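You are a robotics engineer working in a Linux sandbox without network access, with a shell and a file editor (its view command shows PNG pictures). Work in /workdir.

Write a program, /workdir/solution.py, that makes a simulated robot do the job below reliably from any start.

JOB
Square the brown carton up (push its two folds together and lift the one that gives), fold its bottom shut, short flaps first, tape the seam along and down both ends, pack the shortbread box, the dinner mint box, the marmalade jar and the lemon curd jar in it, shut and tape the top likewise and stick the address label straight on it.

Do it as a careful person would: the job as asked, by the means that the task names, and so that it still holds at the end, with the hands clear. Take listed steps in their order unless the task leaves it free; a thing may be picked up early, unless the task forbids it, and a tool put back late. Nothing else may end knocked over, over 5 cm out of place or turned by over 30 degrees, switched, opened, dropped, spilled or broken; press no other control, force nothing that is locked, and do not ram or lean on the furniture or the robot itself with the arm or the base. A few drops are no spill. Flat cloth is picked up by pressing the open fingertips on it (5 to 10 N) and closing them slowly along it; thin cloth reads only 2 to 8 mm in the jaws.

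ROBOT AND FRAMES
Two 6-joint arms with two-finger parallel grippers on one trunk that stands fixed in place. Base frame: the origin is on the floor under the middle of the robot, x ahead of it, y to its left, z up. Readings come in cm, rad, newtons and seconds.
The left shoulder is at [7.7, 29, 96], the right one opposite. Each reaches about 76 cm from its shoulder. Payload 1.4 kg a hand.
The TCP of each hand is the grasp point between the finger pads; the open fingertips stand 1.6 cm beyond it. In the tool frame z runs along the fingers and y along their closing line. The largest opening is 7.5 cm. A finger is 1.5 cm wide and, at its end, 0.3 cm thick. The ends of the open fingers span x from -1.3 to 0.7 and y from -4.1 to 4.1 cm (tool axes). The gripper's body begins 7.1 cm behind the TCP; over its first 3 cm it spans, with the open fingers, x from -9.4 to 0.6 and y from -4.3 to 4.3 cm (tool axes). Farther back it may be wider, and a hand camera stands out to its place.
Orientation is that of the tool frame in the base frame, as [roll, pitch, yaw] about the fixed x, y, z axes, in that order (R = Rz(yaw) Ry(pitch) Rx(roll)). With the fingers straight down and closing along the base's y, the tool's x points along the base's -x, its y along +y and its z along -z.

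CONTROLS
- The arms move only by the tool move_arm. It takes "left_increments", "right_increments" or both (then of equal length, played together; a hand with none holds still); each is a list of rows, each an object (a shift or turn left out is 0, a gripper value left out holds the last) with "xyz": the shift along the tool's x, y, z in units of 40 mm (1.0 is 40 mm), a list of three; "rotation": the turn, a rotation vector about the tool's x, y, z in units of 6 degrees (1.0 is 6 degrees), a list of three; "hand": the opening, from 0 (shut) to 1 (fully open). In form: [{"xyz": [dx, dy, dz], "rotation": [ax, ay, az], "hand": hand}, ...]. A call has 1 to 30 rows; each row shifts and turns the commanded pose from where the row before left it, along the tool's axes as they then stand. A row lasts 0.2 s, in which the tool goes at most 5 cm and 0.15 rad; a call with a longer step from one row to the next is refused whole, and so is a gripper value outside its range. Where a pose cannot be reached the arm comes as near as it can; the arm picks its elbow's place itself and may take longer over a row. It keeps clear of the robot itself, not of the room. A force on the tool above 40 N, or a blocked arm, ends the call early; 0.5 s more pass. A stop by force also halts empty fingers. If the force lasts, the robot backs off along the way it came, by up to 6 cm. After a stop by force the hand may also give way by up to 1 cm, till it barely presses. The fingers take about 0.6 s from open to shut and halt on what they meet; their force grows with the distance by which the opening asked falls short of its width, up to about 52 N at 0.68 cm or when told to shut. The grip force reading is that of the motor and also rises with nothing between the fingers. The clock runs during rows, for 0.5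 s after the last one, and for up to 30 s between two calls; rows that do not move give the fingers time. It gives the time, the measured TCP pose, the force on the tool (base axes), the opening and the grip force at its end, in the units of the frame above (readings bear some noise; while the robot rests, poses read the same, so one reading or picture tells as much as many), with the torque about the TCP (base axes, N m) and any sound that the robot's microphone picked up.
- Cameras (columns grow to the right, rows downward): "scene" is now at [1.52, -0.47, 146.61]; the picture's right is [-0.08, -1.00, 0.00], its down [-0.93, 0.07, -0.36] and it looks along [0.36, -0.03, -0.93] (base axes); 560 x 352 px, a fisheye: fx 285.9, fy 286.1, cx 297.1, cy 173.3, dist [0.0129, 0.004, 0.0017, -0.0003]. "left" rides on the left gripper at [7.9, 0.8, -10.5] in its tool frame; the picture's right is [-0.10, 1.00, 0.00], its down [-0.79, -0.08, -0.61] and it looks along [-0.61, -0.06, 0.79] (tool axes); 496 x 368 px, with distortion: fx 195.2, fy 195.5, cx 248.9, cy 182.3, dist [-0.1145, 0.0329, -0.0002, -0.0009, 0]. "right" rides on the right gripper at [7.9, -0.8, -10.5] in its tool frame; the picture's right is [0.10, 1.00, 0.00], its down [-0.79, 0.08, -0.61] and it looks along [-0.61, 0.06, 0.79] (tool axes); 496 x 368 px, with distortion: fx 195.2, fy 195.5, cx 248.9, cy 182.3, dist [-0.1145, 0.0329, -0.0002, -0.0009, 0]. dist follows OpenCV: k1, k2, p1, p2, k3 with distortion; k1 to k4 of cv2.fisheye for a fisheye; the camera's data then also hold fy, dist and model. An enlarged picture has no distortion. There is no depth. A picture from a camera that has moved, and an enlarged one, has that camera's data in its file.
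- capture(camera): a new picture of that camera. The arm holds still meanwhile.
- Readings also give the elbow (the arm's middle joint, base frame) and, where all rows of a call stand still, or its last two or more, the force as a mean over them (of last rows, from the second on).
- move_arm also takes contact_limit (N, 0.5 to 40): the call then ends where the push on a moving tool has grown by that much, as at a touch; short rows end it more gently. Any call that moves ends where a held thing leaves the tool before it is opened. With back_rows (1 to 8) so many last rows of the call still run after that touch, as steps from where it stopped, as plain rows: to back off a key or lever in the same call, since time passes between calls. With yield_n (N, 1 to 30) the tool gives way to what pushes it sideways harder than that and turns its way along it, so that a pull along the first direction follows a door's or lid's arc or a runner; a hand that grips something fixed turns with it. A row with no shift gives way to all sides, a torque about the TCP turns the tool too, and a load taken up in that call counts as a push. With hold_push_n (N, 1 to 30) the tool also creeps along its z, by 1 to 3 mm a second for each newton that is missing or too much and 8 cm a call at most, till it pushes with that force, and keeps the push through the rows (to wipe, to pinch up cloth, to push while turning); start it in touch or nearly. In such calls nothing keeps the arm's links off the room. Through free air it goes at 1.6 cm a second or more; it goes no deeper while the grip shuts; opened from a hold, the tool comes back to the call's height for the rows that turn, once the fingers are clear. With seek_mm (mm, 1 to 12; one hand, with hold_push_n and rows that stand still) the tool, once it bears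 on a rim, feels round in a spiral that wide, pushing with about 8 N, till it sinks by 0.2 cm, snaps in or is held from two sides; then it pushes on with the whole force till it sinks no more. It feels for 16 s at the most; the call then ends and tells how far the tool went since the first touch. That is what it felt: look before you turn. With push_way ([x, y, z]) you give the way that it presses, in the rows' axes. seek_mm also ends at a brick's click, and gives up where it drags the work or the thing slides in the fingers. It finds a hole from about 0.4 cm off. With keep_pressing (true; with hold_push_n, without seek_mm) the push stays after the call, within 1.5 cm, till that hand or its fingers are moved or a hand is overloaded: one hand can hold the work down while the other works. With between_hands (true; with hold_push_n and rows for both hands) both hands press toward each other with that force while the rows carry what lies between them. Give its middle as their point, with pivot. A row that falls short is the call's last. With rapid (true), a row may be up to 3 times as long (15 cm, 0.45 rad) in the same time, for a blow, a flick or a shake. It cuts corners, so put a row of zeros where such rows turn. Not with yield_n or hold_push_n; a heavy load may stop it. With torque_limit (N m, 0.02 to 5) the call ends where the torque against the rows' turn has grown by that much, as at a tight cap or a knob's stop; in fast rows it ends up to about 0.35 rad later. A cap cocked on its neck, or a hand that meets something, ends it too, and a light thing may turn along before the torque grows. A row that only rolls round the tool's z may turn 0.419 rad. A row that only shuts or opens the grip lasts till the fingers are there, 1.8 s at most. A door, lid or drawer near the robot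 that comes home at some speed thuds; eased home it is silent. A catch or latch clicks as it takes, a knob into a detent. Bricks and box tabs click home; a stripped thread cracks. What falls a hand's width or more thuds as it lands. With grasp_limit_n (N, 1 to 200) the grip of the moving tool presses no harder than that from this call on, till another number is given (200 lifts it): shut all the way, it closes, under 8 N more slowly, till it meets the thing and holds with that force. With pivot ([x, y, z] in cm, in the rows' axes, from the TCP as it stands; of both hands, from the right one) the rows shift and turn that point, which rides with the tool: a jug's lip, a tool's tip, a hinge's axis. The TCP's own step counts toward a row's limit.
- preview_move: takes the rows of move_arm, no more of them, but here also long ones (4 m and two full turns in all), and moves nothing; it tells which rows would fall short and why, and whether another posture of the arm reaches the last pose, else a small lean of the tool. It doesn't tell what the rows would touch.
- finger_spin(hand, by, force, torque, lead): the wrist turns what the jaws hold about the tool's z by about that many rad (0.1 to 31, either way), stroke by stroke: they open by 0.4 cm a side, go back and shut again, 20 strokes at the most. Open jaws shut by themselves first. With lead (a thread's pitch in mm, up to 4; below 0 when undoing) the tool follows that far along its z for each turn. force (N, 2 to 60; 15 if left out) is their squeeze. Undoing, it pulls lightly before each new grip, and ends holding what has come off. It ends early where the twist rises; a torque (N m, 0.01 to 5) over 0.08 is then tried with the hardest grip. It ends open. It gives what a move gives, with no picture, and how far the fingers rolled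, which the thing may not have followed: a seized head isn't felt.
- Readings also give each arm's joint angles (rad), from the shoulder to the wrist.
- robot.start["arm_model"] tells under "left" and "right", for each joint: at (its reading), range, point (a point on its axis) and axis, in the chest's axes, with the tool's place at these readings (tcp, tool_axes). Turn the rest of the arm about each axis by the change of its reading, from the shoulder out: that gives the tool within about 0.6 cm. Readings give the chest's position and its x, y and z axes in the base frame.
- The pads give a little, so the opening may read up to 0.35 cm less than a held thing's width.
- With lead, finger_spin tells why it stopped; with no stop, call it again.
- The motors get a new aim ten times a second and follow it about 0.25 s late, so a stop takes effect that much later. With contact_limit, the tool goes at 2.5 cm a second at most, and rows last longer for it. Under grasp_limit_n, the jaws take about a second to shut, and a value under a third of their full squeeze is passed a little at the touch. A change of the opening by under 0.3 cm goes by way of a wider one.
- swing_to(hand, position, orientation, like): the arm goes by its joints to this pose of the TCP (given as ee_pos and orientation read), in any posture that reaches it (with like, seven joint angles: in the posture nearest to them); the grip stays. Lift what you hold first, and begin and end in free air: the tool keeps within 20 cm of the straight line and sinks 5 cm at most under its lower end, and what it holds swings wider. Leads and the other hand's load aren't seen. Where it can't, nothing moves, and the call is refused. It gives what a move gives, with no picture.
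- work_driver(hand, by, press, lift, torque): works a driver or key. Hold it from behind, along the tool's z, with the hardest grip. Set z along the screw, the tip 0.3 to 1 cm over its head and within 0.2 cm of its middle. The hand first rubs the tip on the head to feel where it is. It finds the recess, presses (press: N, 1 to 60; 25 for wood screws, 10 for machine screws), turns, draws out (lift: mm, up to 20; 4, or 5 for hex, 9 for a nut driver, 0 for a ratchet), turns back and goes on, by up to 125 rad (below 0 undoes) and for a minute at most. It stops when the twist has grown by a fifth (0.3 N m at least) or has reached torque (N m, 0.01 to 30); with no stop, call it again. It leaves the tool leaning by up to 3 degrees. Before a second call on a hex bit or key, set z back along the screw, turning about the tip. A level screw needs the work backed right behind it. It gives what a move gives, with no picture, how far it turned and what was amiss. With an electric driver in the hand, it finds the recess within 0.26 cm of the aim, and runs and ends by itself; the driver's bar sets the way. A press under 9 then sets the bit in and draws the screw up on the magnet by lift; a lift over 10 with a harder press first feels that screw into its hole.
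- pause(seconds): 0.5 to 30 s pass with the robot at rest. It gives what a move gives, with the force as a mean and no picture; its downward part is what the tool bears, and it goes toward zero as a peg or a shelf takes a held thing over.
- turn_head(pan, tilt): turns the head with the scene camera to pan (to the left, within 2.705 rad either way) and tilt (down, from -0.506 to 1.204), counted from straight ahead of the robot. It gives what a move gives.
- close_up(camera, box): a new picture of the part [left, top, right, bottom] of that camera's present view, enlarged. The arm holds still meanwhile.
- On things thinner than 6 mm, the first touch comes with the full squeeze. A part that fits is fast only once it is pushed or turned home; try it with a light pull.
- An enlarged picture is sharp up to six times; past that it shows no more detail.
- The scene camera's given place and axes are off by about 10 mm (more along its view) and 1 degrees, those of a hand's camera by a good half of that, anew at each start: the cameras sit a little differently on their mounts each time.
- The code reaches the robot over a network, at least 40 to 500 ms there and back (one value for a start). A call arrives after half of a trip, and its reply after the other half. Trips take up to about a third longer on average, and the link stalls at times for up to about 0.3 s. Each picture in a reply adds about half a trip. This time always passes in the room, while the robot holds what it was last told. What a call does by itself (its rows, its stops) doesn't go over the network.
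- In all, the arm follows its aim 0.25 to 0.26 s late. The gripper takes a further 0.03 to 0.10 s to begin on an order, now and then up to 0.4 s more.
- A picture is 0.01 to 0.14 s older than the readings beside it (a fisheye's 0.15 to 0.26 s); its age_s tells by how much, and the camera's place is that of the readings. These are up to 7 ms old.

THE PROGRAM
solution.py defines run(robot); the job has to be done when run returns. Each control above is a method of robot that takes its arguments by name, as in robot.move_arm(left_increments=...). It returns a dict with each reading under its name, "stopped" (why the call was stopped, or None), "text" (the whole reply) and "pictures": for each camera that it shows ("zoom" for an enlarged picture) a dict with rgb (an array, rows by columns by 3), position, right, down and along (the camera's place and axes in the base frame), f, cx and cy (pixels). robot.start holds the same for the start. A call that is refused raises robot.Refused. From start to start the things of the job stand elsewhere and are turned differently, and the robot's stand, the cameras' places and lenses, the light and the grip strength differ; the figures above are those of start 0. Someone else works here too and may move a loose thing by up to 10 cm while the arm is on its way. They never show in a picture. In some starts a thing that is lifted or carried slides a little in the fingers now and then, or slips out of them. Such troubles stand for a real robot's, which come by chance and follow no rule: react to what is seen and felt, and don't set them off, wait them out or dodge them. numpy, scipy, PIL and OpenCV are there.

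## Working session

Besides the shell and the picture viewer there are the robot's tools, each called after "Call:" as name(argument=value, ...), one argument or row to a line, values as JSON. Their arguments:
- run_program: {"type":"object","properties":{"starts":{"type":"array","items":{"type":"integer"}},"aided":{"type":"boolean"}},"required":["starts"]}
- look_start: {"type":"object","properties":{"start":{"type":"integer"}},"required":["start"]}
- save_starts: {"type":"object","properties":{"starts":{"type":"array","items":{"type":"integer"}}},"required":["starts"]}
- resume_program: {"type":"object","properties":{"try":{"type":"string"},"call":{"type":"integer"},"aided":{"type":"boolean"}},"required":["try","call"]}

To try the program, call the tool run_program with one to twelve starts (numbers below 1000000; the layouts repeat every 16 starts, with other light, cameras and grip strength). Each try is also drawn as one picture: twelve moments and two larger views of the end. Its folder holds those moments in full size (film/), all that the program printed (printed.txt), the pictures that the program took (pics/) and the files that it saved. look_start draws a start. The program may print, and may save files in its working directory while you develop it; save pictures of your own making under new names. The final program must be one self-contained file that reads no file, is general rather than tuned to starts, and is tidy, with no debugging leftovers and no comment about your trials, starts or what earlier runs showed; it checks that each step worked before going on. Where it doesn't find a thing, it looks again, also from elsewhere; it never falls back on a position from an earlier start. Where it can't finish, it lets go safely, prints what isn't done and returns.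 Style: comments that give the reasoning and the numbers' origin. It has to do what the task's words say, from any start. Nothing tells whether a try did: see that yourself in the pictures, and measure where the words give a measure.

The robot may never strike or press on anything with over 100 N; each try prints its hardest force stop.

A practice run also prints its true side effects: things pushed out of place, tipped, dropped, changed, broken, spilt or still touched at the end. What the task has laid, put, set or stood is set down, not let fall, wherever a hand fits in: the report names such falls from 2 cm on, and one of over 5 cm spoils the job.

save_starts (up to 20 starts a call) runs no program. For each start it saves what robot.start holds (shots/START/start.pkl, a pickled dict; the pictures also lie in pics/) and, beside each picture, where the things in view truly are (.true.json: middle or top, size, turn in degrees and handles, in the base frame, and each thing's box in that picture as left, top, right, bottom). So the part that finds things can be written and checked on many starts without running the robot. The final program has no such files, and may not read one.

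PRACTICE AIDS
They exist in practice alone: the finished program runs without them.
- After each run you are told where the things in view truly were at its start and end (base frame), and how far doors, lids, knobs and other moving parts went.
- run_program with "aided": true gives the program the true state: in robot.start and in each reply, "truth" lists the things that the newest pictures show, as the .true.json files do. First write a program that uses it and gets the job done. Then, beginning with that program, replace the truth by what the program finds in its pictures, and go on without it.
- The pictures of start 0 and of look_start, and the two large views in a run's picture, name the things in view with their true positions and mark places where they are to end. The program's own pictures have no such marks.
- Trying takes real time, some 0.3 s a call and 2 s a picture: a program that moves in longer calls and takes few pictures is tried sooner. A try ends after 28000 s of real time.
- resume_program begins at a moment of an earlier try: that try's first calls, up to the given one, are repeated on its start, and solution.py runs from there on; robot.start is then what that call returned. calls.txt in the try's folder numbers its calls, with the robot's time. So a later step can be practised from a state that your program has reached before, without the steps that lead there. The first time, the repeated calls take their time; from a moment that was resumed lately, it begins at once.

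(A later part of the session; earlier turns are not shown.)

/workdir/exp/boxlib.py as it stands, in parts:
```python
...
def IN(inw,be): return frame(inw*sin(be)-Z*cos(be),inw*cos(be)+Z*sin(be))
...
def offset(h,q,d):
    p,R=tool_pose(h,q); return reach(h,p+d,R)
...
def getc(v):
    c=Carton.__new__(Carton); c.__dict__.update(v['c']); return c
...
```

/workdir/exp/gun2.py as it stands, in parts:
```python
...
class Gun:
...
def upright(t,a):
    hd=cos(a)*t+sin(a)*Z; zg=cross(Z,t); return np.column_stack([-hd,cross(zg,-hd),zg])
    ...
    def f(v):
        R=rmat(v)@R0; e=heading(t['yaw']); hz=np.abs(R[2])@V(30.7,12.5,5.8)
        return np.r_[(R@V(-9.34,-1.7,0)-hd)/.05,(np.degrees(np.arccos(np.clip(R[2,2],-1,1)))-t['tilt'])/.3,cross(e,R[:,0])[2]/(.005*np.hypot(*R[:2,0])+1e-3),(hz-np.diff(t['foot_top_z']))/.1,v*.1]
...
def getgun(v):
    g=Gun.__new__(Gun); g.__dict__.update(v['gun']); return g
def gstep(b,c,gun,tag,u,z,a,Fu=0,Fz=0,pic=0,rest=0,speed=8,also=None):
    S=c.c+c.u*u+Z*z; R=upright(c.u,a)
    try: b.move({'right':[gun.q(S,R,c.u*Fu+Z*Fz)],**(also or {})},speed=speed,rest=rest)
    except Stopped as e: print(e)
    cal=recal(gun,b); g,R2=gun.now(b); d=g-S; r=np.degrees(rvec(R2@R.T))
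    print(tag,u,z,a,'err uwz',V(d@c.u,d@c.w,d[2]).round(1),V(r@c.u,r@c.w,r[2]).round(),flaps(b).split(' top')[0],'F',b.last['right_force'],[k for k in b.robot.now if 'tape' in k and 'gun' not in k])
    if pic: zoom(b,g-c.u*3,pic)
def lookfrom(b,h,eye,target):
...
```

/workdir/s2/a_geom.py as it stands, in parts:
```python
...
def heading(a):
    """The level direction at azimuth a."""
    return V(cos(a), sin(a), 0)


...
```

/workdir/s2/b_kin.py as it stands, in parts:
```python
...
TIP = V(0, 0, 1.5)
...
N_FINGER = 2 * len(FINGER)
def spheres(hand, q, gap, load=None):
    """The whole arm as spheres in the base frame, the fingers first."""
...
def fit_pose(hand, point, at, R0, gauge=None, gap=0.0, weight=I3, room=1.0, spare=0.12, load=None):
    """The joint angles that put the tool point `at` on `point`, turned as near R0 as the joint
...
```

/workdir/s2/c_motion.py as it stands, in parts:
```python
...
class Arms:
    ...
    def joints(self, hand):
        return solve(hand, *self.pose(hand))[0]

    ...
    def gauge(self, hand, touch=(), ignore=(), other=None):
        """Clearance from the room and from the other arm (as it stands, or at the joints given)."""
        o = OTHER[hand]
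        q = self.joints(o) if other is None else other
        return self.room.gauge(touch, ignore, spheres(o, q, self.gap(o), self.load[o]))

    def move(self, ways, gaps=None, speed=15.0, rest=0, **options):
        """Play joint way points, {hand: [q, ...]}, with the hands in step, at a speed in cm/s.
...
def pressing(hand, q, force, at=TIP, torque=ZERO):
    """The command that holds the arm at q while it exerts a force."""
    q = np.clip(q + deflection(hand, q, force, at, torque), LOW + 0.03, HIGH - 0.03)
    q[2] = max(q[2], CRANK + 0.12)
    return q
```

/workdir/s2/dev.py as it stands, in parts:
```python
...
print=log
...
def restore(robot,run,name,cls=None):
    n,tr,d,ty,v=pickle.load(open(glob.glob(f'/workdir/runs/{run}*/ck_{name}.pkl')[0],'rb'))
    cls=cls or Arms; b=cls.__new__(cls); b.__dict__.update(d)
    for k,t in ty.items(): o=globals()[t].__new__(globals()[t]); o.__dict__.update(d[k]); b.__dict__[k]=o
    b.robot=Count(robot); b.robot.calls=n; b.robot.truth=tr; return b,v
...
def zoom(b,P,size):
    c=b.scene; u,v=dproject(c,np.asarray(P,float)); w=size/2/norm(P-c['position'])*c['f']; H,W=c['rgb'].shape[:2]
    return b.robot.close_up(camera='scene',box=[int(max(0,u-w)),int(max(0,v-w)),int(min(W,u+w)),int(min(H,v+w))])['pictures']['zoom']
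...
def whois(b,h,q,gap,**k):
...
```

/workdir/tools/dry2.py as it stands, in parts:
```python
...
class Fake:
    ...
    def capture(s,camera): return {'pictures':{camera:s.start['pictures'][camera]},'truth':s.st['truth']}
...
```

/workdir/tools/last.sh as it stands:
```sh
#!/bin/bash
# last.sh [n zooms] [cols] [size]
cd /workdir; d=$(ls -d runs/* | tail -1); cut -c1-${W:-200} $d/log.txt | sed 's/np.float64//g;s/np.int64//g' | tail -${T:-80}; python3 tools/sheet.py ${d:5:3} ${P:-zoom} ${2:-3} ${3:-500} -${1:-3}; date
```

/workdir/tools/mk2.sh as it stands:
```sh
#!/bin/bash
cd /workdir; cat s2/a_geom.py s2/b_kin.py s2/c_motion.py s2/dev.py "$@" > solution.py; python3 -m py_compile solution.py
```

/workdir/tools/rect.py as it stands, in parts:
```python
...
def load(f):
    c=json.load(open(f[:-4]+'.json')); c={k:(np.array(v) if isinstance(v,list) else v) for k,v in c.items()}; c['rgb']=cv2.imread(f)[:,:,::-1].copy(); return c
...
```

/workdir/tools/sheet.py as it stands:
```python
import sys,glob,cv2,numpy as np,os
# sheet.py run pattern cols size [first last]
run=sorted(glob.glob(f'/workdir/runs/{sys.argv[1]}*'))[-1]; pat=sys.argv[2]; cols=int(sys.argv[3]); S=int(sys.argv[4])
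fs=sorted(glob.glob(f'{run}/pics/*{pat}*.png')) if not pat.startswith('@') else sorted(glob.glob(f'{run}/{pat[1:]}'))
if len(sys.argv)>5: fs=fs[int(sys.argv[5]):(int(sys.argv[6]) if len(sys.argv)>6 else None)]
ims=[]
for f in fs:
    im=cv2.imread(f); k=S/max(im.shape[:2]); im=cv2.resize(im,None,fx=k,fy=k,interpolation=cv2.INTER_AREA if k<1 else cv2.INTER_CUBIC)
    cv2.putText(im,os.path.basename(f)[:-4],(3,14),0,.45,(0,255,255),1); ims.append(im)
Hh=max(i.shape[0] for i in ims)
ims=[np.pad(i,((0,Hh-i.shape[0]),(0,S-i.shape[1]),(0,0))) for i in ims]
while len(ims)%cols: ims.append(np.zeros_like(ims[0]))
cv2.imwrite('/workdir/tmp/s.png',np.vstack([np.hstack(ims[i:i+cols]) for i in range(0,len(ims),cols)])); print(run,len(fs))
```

```bash
cd /workdir && P=left tools/last.sh 2 2 500 >/dev/null; cp tmp/s.png tmp/s2.png; T=70 W=150 tools/last.sh 3 3 500; python3 -c "
import cv2,numpy as np
a=cv2.imread('tmp/s.png');b=cv2.imread('tmp/s2.png');b=np.pad(b,((0,0),(0,a.shape[1]-b.shape[1]),(0,0)));cv2.imwrite('tmp/s.png',np.vstack([a,b]))"
```

```text
go -17 0 110 err uwz [-0.8 -9.3  2.3] [21.  0. 12.] C[32.0, -16.9, 87.6] y-69.0 t90 wall 90 bot 99 98 91 91 F [4.1, -2.9, -0.2] []
go -16 -5 110 err uwz [-0.   0.2  0.1] [ 1.  0. -2.] C[32.0, -16.9, 87.6] y-69.0 t90 wall 90 bot 99 98 91 91 F [4.9, -2.2, -2.2] []
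go -15 -5 110 err uwz [-0.2  0.  -0. ] [ 0.  0. -0.] C[32.0, -16.9, 87.6] y-69.0 t90 wall 90 bot 99 98 91 91 F [1.5, -1.1, -3.3] []
touch -13.6 -5 110 err uwz [-0.1  0.1  0.3] [ 1.  0. -1.] C[32.0, -16.9, 87.6] y-69.0 t90 wall 90 bot 99 98 91 91 F [2.7, -3.8, -4.3] []
  !! 138 heard: rip
press -13.6 -5 110 err uwz [-0.1  0.2  0.3] [-0. -0. -1.] C[32.0, -16.9, 87.6] y-69.0 t90 wall 90 bot 99 98 91 91 F [3.4, -3.5, -2.4] []
  !! 139 heard: rip
up -13.6 -3 108 err uwz [-0.   0.3  0.2] [-1.  1.  1.] C[32.0, -16.9, 87.7] y-69.0 t90 wall 90 bot 99 98 91 91 F [5.7, -7.6, -5.5] []
  !! 140 heard: rip
up -13.6 -1 103 err uwz [0.1 0.5 0.2] [ 0.  1. -1.] C[31.9, -16.8, 87.7] y-69.0 t90 wall 90 bot 98 98 91 91 F [1.5, -5.4, -5.2] []
free -13.8 -0.8 103 err uwz [0.2 0.3 0.3] [-1.  0.  1.] C[32.0, -16.9, 87.6] y-69.0 t90 wall 90 bot 98 97 91 91 F [-1.8, 1.8, -5.8] []
edge -13.6 1.8 90 err uwz [-0.3 -0.1 -0.2] [ 0. -0.  4.] C[32.0, -16.9, 87.6] y-69.0 t90 wall 90 bot 98 97 91 91 F [0.9, -1.2, -3.0] []
edge -11.3 2.1 78 err uwz [ 0.3  1.  -0.2] [-2.  0. -4.] C[32.0, -16.9, 87.6] y-69.0 t90 wall 90 bot 98 97 91 91 F [2.7, -1.3, -6.2] []
  !! 144 heard: rip
top -11.2 1.5 78 err uwz [ 0.1 -0.  -0. ] [-0. -0.  0.] C[32.0, -16.9, 87.6] y-69.0 t90 wall 90 bot 98 97 91 91 F [1.2, 0.0, 0.3] []
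top -11 1.5 78 err uwz [ 0.1 -0.3 -0. ] [1. 0. 3.] C[32.0, -16.9, 87.6] y-69.0 t90 wall 90 bot 98 97 91 91 F [-3.8, 1.2, -2.9] []
  !! 147 heard: rip
top -8 1.5 78 err uwz [-0.3 -0.  -0. ] [ 0.  0. -2.] C[32.0, -16.9, 87.6] y-69.0 t90 wall 90 bot 98 97 91 91 F [-2.7, -3.0, 0.9] []
  !! 148 heard: rip
top -3 1.5 80 err uwz [ 0.1  0.1 -0.1] [ 0. -0.  0.] C[32.0, -16.9, 87.6] y-69.0 t90 wall 90 bot 98 97 91 91 F [0.8, -1.5, 1.5] []
== ckpt half call 149 t 216.3
side 3 0 0.0 C[32.0, -16.9, 87.6] y-69.0 t90 wall 90 bot 97 96 91 91 top 0 nan nan 2 [-0.04 -0.02  0.26]
side 0 4 0.0 C[31.9, -17.0, 87.6] y-69.0 t90 wall 90 bot 97 96 91 91 top 0 nan nan 2 [-0.19 -0.03  1.44]
side 0 15 0.0 C[31.9, -17.0, 87.6] y-69.0 t90 wall 90 bot 96 96 91 91 top 0 nan nan 2 [-0.15  0.09  0.99]
  !! 155 heard: rip
top 3 1.5 78 err uwz [0.6 0.  0. ] [-0.  1.  1.] C[31.9, -17.0, 87.6] y-69.0 t90 wall 90 bot 96 96 91 91 F [-0.5, -2.9, 1.4] []
  !! 156 heard: rip
top 8 1.5 72 err uwz [ 0.6  0.3 -0. ] [-1.  1. -1.] C[31.9, -17.0, 87.6] y-69.0 t90 wall 90 bot 96 96 91 91 F [-0.7, -2.7, 2.2] []
  !! 157 heard: rip
top 11 1.5 68 err uwz [-0.7 -0.2 -0. ] [ 1. -1.  1.] C[31.9, -17.0, 87.6] y-69.0 t90 wall 90 bot 96 96 91 91 F [-0.3, -1.5, -2.9] []
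== ckpt far call 157 t 231.8
free 11 1.8 68 err uwz [-0.1 -0.   0.1] [-0.  0.  1.] C[31.9, -17.0, 87.7] y-69.0 t90 wall 90 bot 96 95 91 91 F [0.6, 0.7, -3.2] []
edge 13.6 1.8 58 err uwz [ 0.1  0.1 -0.1] [0. 0. 0.] C[31.9, -17.0, 87.7] y-69.0 t90 wall 90 bot 96 95 91 90 F [-0.9, -3.8, -5.1] []
  !! 160 right hand out of reach, approached as far as the arm can: row 4 (row 4: the arm would meet the other arm; short by 1.3 cm and 0.035 rad)
a pose is out of reach
edge 13.9 -0.8 50 err uwz [-0.4  0.5  2. ] [-2.  4. -2.] C[31.9, -17.0, 87.7] y-69.0 t90 wall 90 bot 96 95 91 90 F [0.4, -2.9, -1.2] []
  !! 161 right hand out of reach, approached as far as the arm can: row 1 (row 1: the arm would meet the other arm; short by 0.5 cm and 0.052 rad)
a pose is out of reach
wall 13.6 -0.9 50 err uwz [-0.1  0.5  2.1] [-2.  4. -2.] C[31.9, -17.0, 87.7] y-69.0 t90 wall 90 bot 96 95 91 90 F [0.6, -3.4, -2.3] []
wall 13.6 -1 50 err uwz [-5.3 -1.3  4.4] [-2. -7. -7.] C[31.9, -17.0, 87.7] y-69.0 t90 wall 90 bot 96 95 91 90 F [-1.0, -4.0, 0.3] []
down 13.6 -3 50 err uwz [-4.6 -1.   4.5] [-3. -4. -7.] C[32.0, -16.9, 87.7] y-69.0 t90 wall 90 bot 95 94 91 90 F [-0.1, -1.2, 3.7] []
  !! 165 heard: rip
down 13.6 -5 50 err uwz [-9.4 -2.3  6.4] [  2. -20.  -6.] C[32.0, -16.9, 87.6] y-69.0 t90 wall 90 bot 95 94 91 90 F [-1.3, -0.7, 4.3] []
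== ckpt low call 165 t 240.2
tilt 13.6 -5 56 err uwz [-9.7 -2.4  6.4] [  2. -20.  -6.] C[32.0, -16.9, 87.6] y-69.0 t90 wall 90 bot 95 94 91 90 F [0.1, 2.3, 4.7] []
tilt 13.6 -5 62 err uwz [-10.3  -1.9   6.4] [  1. -20.  -6.] C[32.0, -16.9, 87.6] y-69.0 t90 wall 90 bot 95 94 91 90 F [-0.8, 2.7, 6.1] []
tilt 13.6 -5 68 err uwz [-10.6  -1.6   6.5] [  1. -19.  -6.] C[32.0, -16.9, 87.6] y-69.0 t90 wall 90 bot 95 94 91 90 F [0.1, 1.9, 8.1] []
  !! 169 heard: snap, rip
tilt 13.6 -5 74 err uwz [-9.9  0.1  6.5] [ -2. -16.  -6.] C[32.0, -16.9, 87.6] y-69.0 t90 wall 90 bot 95 94 91 90 F [0.6, 3.3, 11.4] []
free 15 -5 70 err uwz [0.5 0.9 0.8] [-1. -1.  1.] C[32.0, -16.9, 87.7] y-69.0 t90 wall 90 bot 95 94 91 90 F [1.7, 3.3, -0.9] []
  !! 171 heard: snap
away 17 -3 70 err uwz [0.5 0.5 0.9] [-1. -1.  1.] C[32.0, -16.9, 87.7] y-69.0 t90 wall 90 bot 95 94 90 90 F [-0.3, -2.9, -5.7] []
away 17 6 85 err uwz [0.5 0.  0.6] [-0. -2.  2.] C[32.0, -16.9, 87.7] y-69.0 t90 wall 90 bot 95 94 90 90 F [-2.7, -2.6, -9.0] []
away -20 8 100 err uwz [0.5 1.6 2.1] [-1.  0.  0.] C[32.0, -16.9, 87.7] y-69.0 t90 wall 90 bot 94 93 90 90 F [-6.3, 3.4, -10.7] []
look 0.2692295488150718
/workdir/runs/038_start0 3
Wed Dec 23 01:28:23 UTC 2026
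```

View /workdir/tmp/s.png

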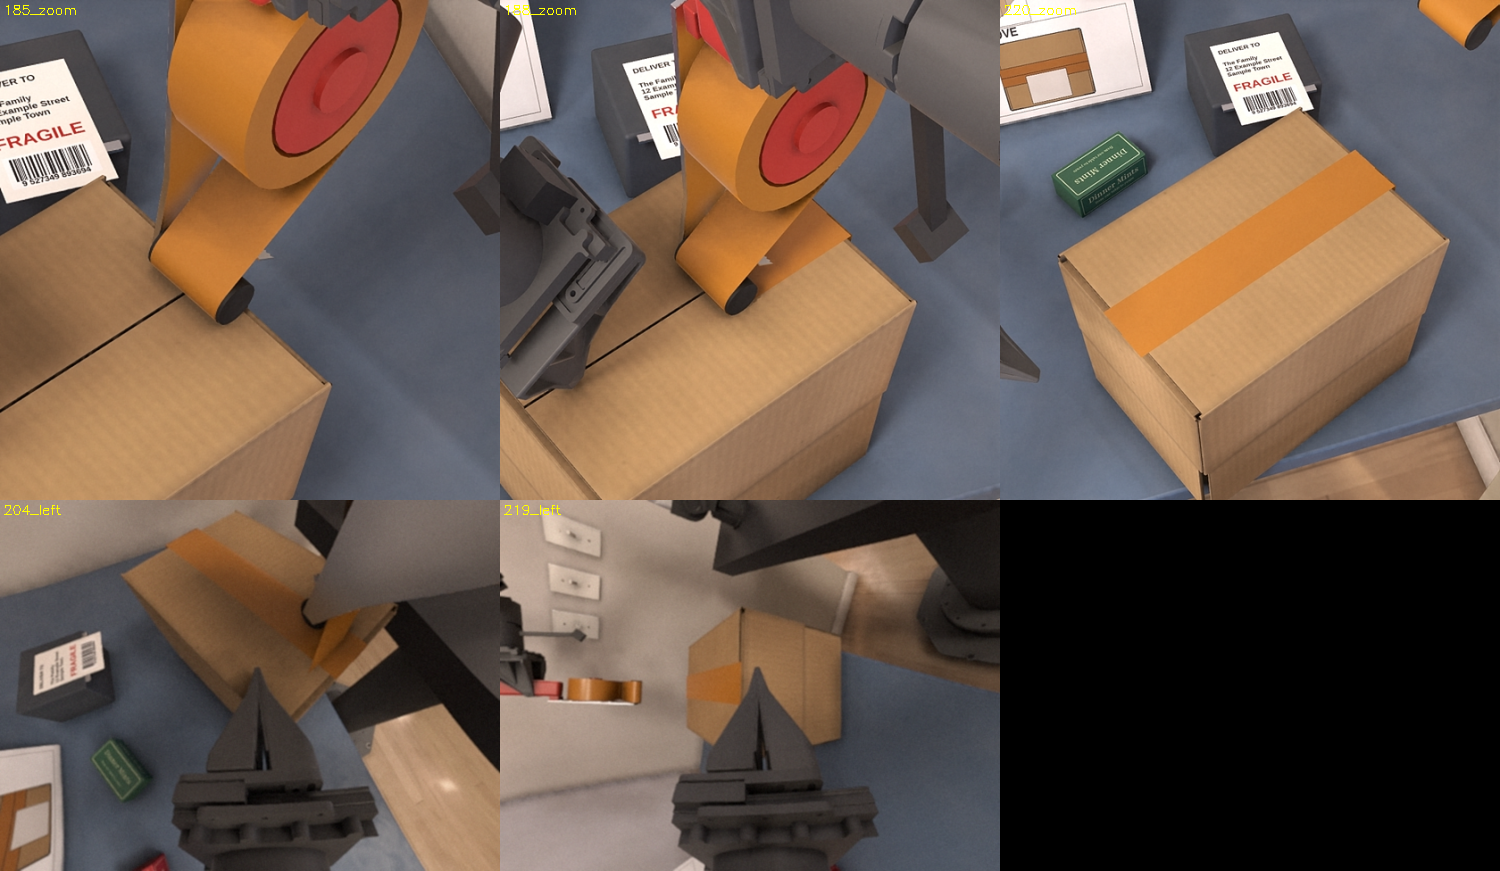

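```bash
cd /workdir && cat > exp/e35.py <<'E'
def run(robot):
    b,v=restore(robot,'038','far'); gun=getgun(v); c=getc(v)
    st=lambda *a,**k: gstep(b,c,gun,*a,**k)
    S=np.vstack([spheres('right',gun.q(c.c+c.u*u+Z*z,upright(c.u,a),c.u*F),2,b.load['right']) for u,z,a,F in((13.6,1.8,58,0),(13.9,-1,54,0),(13.6,-5,54,0),(13.6,-5,54,-5),(13.6,-1,54,-5))])
    h='left'; p=c.c+c.u*6+c.w*7+Z*.7
    q,sh=fit_pose(h,p,TIP,IN(heading(-120),70),b.room.gauge(touch=['box'],others=S),room=4.5); print(sh,q,whois(b,h,q,0,touch=['box']),b.room.gauge(touch=['box'],others=S)(spheres(h,q,0))[N_FINGER:].min())
    b.move({h:[offset(h,b.joints(h),Z*3),offset(h,q,Z*3),pressing(h,q,-4*Z)]}); b.move({h:[pressing(h,q,-14*Z)]})
    st('free',11,1.8,68); st('edge',13.6,1.8,58); st('edge',13.9,-.8,54); st('wall',13.6,-.9,54,-2); st('wall',13.6,-1,54,-5.5); b.robot.capture(camera='left')
    st('down',13.6,-3,54,-5.5,-1); st('down',13.6,-5,54,-5.5,-1)
    for a in range(60,95,6):
        st('tilt',13.6,-5,a,-5)
        if 'snap' in str(b.last.get('heard')): break
    st('free',15,-5,70); st('away',17,-3,70); st('away',17,6,85); st('away',-20,8,100)
    b.move({'left':[offset('left',b.joints('left'),Z*6)]})
    lookfrom(b,'left',c.c+c.u*32-c.w*0+Z*10,c.c+c.u*12+Z*3); zoom(b,c.c,36)
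E
tools/mk2.sh exp/boxlib.py exp/gun2.py exp/e35.py; python3 tools/dry2.py 0 | tail -5; head -3 tmp/log.txt | cut -c1-150
cat > tools/two.sh <<'E'
#!/bin/bash
# two.sh nhand nzoom : hand-camera pictures under zooms
cd /workdir; P=${H:-left} tools/last.sh $1 ${3:-3} 500 >/dev/null; cp tmp/s.png tmp/s2.png; tools/last.sh $2 ${3:-3} 500; python3 -c "
import cv2,numpy as np
a=cv2.imread('tmp/s.png');b=cv2.imread('tmp/s2.png');w=max(a.shape[1],b.shape[1]);f=lambda b:np.pad(b,((0,0),(0,w-b.shape[1]),(0,0)));cv2.imwrite('tmp/s.png',np.vstack([f(a),f(b)]))"
E
chmod +x tools/two.sh
```

```text
dry ok 40 s 22 calls
0.307584634696223 [0.4  1.1  0.79 1.42 0.52 1.77] [(4.2, 'box flap far', '43'), (4.5, 'box body', '43')] 4.192415365303777
free 11 1.8 68 err uwz [0.2 1.9 3.6] [-6.  3. -1.] C[31.9, -17.0, 87.6] y-69.0 t90 wall 90 bot 96 96 91 91 F [-0.3, -1.5, -2.9] []
edge 13.6 1.8 58 err uwz [-0.3  1.3  3.1] [-4.  2. -1.] C[31.9, -17.0, 87.6] y-69.0 t90 wall 90 bot 96 96 91 91 F [-0.3, -1.5, -2.9] []
```

Call:
resume_program(
  try="038_start0",
  call=157,
  aided=true,
)

```text
start 0: the program ran to its end; ended at 270 s after 25 calls; force stops 0; side effects: gift tape gun is still touched; picture: runs/039_start0/film.png
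truly, at the start (base frame, cm): shortbread box middle [65.5, 14.0, 75.8], turned 95.0 degrees; brown carton inside top [43.0, 0.0, 82.8], turned -90.0 degrees; dinner mint box middle [66.2, -5.2, 75.5], turned 116.0 degrees; marmalade jar middle [49.9, 34.3, 77.0], turned 111.0 degrees; lemon curd jar middle [41.6, 35.6, 77.0], turned -94.0 degrees; address label middle [68.5, -23.5, 81.5], turned -90.0 degrees; brown carton left bottom flap middle [38.5, 3.5, 74.9], turned to 0.0 degrees (shut 90.0, open 0.0); brown carton front bottom flap middle [38.1, 0.0, 74.2], turned to 0.0 degrees (shut 90.0, open 0.0); brown carton left wall middle [47.5, 3.5, 74.9], turned to 2.0 degrees (shut 90.0, open 0.0); red tape gun middle [51.4, -41.6, 76.9], turned 10.0 degrees; brown carton right bottom flap middle [38.5, -20.5, 74.5], turned to -0.0 degrees (shut 90.0, open 0.0); brown carton left top flap middle [56.5, 3.5, 74.9], turned to 0.0 degrees (shut 90.0, open 0.0); brown carton back bottom flap middle [38.1, -17.0, 75.2], turned to 0.0 degrees (shut 90.0, open 0.0); brown carton back wall middle [47.5, -17.0, 75.2], turned to 178.0 degrees (shut 90.0, open 0.0); microwave timer dial middle [58.0, 46.6, 100.7], turned to 0.0 degrees (shut 0.0, open 300.0); microwave power dial middle [58.0, 46.6, 110.4], turned to 180.0 degrees (shut 0.0, open 180.0)
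truly, at the end (base frame, cm): brown carton middle [32.0, -17.2, 87.6], turned -68.0 degrees; shortbread box middle [65.5, 14.0, 75.8], turned 95.0 degrees; brown carton inside top [40.0, -13.9, 92.1], turned -68.0 degrees; dinner mint box middle [66.2, -5.2, 75.5], turned 116.0 degrees; marmalade jar middle [49.9, 34.3, 77.0], turned 111.0 degrees; lemon curd jar middle [41.6, 35.6, 77.0], turned -94.0 degrees; address label middle [68.5, -23.5, 81.5], turned -90.0 degrees; red tape gun middle [50.0, -40.0, 113.9], turned 112.0 degrees; brown carton left wall middle [35.4, -2.6, 87.6], turned to 89.8 degrees (shut 90.0, open 0.0); brown carton left bottom flap middle [37.0, -6.6, 92.1], turned to 92.7 degrees (shut 90.0, open 0.0); brown carton left top flap middle [35.4, -2.6, 78.7], turned to 0.0 degrees (shut 90.0, open 0.0); brown carton back bottom flap middle [44.1, -12.3, 92.7], turned to 90.3 degrees (shut 90.0, open 0.0); brown carton front bottom flap middle [36.0, -15.5, 92.7], turned to 90.4 degrees (shut 90.0, open 0.0); brown carton back wall middle [48.1, -10.7, 87.6], turned to 90.2 degrees (shut 90.0, open 0.0); brown carton right bottom flap middle [43.0, -21.2, 92.2], turned to 91.2 degrees (shut 90.0, open 0.0); brown carton back top flap middle [48.0, -10.7, 78.3], turned to 1.0 degrees (shut 90.0, open 0.0)
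truly, parts that move: brown carton left bottom flap turns from 90 (shut) to 0 (open) degrees: 0 at the start, 0 to 98.9 on the way, 92.7 at the end; brown carton front bottom flap turns from 90 (shut) to 0 (open) degrees: 0 at the start, 0 to 90.7 on the way, 90.4 at the end; brown carton left wall turns from 90 (shut) to 0 (open) degrees: 2 at the start, 2 to 89.8 on the way, 89.8 at the end; brown carton right bottom flap turns from 90 (shut) to 0 (open) degrees: -0 at the start, -0 to 97.7 on the way, 91.2 at the end; brown carton left top flap turns from 90 (shut) to 0 (open) degrees: 0 at the start, 0 to 0 on the way, 0 at the end; brown carton back bottom flap turns from 90 (shut) to 0 (open) degrees: 0 at the start, 0 to 90.7 on the way, 90.3 at the end; brown carton back wall turns from 90 (shut) to 0 (open) degrees: 178 at the start, 90.2 to 178 on the way, 90.2 at the end; microwave timer dial turns from 0 (shut) to 300 (open) degrees: 0 at the start, 0 to 0 on the way, 0 at the end
```

```bash
cd /workdir && T=70 W=150 tools/two.sh 2 1 2
```

```text
0.307584634696223 [0.4  1.1  0.79 1.42 0.52 1.77] [(4.2, 'box flap far', '43'), (4.5, 'box body', '43')] 4.192415365303777
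free 11 1.8 68 err uwz [0.1 1.2 0.1] [-3.  0.  2.] C[31.8, -17.0, 87.6] y-69.0 t90 wall 90 bot 95 95 91 90 F [0.7, 0.5, -0.9] []
edge 13.6 1.8 58 err uwz [-0.2  0.3 -0.6] [-1. -0. -0.] C[31.8, -17.0, 87.6] y-69.0 t90 wall 90 bot 95 94 90 90 F [-1.1, -4.9, -6.7] []
edge 13.9 -0.8 54 err uwz [-0.4  0.2  0.6] [-1.  0. -1.] C[31.8, -17.0, 87.6] y-69.0 t90 wall 90 bot 95 94 90 90 F [-1.3, -8.8, -6.7] []
wall 13.6 -0.9 54 err uwz [-0.1  0.2  0.6] [-1.  0. -1.] C[31.8, -17.0, 87.6] y-69.0 t90 wall 90 bot 94 94 90 90 F [0.7, 5.6, -1.6] []
  !! 164 heard: rip
wall 13.6 -1 54 err uwz [-0.   0.1  0.4] [0. 1. 0.] C[31.8, -17.0, 87.6] y-69.0 t90 wall 90 bot 94 94 90 90 F [-3.4, 2.0, -5.2] []
down 13.6 -3 54 err uwz [-0.   0.3  1.3] [-2.  2. -2.] C[31.8, -17.0, 87.6] y-69.0 t90 wall 90 bot 94 93 90 90 F [-1.4, 4.2, -0.7] []
  !! 167 heard: rip, snap
down 13.6 -5 54 err uwz [-0.   0.7  2.6] [-3.  2. -3.] C[31.8, -17.0, 87.6] y-69.0 t90 wall 90 bot 94 93 90 90 F [-2.6, 8.6, 5.3] []
tilt 13.6 -5 60 err uwz [0.3 0.6 2.6] [-2.  1. -0.] C[31.8, -17.0, 87.6] y-69.0 t90 wall 90 bot 94 93 90 90 F [-3.2, 10.2, 4.3] []
tilt 13.6 -5 66 err uwz [0.3 0.5 2.9] [-2.  0. -1.] C[31.8, -17.0, 87.6] y-69.0 t90 wall 90 bot 94 93 90 90 F [-1.8, 10.7, 5.3] []
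tilt 13.6 -5 72 err uwz [0.7 0.7 3.1] [-2.  2. -2.] C[31.8, -17.0, 87.6] y-69.0 t90 wall 90 bot 94 93 90 90 F [-5.5, 4.6, 1.9] []
tilt 13.6 -5 78 err uwz [1.  0.8 3.3] [-2.  2. -3.] C[31.8, -17.0, 87.6] y-69.0 t90 wall 90 bot 94 93 90 90 F [-2.3, 6.7, 2.9] []
tilt 13.6 -5 84 err uwz [1.  0.6 3.6] [-1.  3.  1.] C[31.8, -17.0, 87.6] y-69.0 t90 wall 90 bot 94 92 90 90 F [-1.9, 6.4, 1.5] []
tilt 13.6 -5 90 err uwz [1.1 0.6 3.8] [-1.  3.  1.] C[31.8, -17.0, 87.6] y-69.0 t90 wall 90 bot 94 92 90 90 F [-1.3, 2.0, 1.5] []
free 15 -5 70 err uwz [-0.9  1.4  3. ] [-3. -0. -3.] C[31.8, -17.0, 87.6] y-69.0 t90 wall 90 bot 93 92 90 90 F [-0.1, -2.3, -1.5] []
away 17 -3 70 err uwz [-0.2 -0.1  0.2] [-0.  0. -1.] C[31.8, -17.0, 87.6] y-69.0 t90 wall 90 bot 93 92 90 90 F [-0.4, -3.5, -5.6] []
away 17 6 85 err uwz [ 0.8 -0.2 -0.1] [0. 1. 2.] C[31.8, -17.0, 87.6] y-69.0 t90 wall 90 bot 93 92 90 90 F [-0.4, 0.0, -5.9] []
away -20 8 100 err uwz [ 0.1 -0.3  0.6] [0. 3. 1.] C[31.8, -17.1, 87.6] y-69.0 t90 wall 90 bot 93 91 90 90 F [-3.4, 1.6, -5.9] []
look 0.25691096997025986
/workdir/runs/039_start0 1
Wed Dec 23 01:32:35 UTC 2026
```

View /workdir/tmp/s.png

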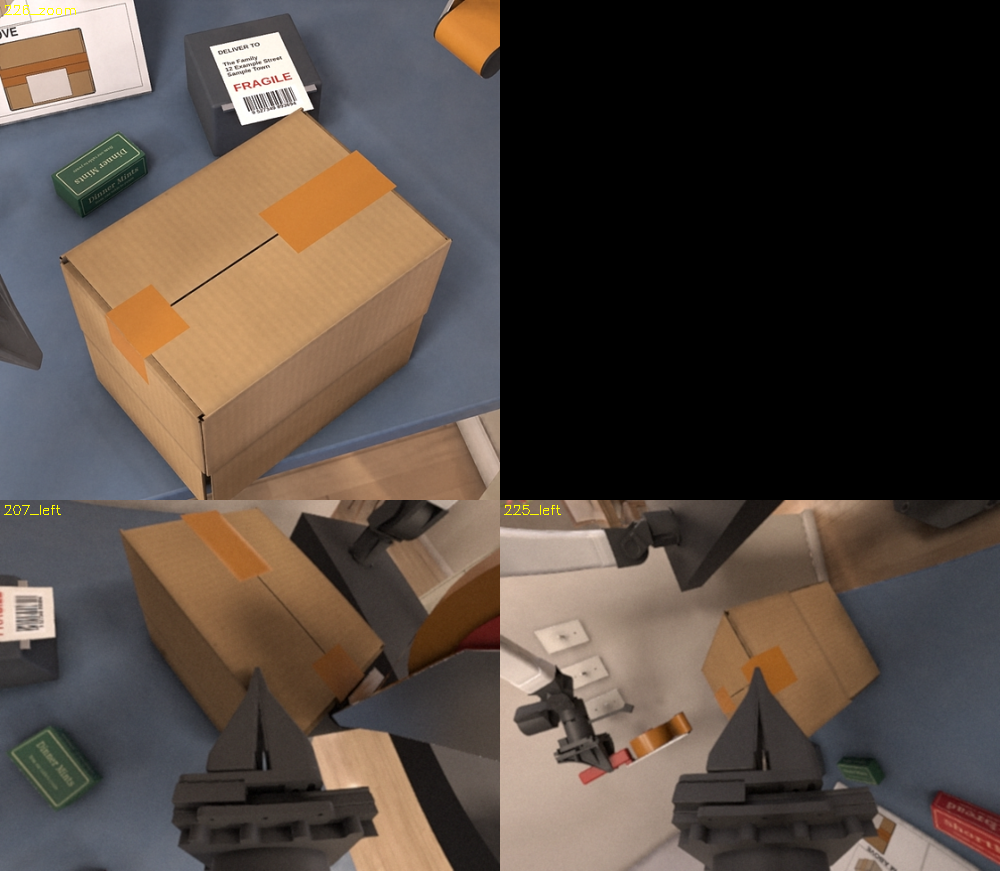

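```bash
cd /workdir && ls runs/039*/film runs/039*/pics | head -40; sed -n 148,170p runs/038*/calls.txt | cut -c1-140; echo; sed -n 148,162p runs/039*/calls.txt | cut -c1-140; python3 -c "
import cv2,numpy as np
a=cv2.imread('runs/038_start0/pics/204_left.png');b=cv2.imread('runs/039_start0/pics/207_left.png')
cv2.imwrite('tmp/s.png',np.hstack([cv2.resize(x[:250,100:420],None,fx=3,fy=3,interpolation=cv2.INTER_CUBIC) for x in(a,b)]))"
```

```text
runs/039_start0/film:
00_198s.png
01_210s.png
02_210s.png
03_225s.png
04_225s.png
05_237s.png
06_237s.png
07_251s.png
08_251s.png
09_266s.png
10_266s.png
11_270s.png

runs/039_start0/pics:
207_left.json
207_left.png
225_left.json
225_left.png
226_zoom.json
226_zoom.png
148 216.3 s move_arm
149 216.4 s close_up
150 218.0 s move_arm
151 219.6 s move_arm
152 225.0 s move_arm
153 226.2 s move_arm
154 227.5 s move_arm
155 229.1 s move_arm
156 230.6 s move_arm
157 231.8 s move_arm
158 233.0 s move_arm
159 234.4 s move_arm
160 235.7 s move_arm
161 236.5 s move_arm
162 238.1 s move_arm
163 238.2 s capture
164 239.2 s move_arm
165 240.2 s move_arm
166 241.4 s move_arm
167 242.3 s move_arm
168 243.3 s move_arm
169 244.3 s move_arm
170 245.9 s move_arm

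148 216.3 s move_arm
149 216.4 s close_up
150 218.0 s move_arm
151 219.6 s move_arm
152 225.0 s move_arm
153 226.2 s move_arm
154 227.5 s move_arm
155 229.1 s move_arm
156 230.6 s move_arm
157 231.8 s move_arm
158 234.6 s move_arm
159 235.8 s move_arm
160 237.1 s move_arm
161 238.4 s move_arm
162 239.6 s move_arm
```

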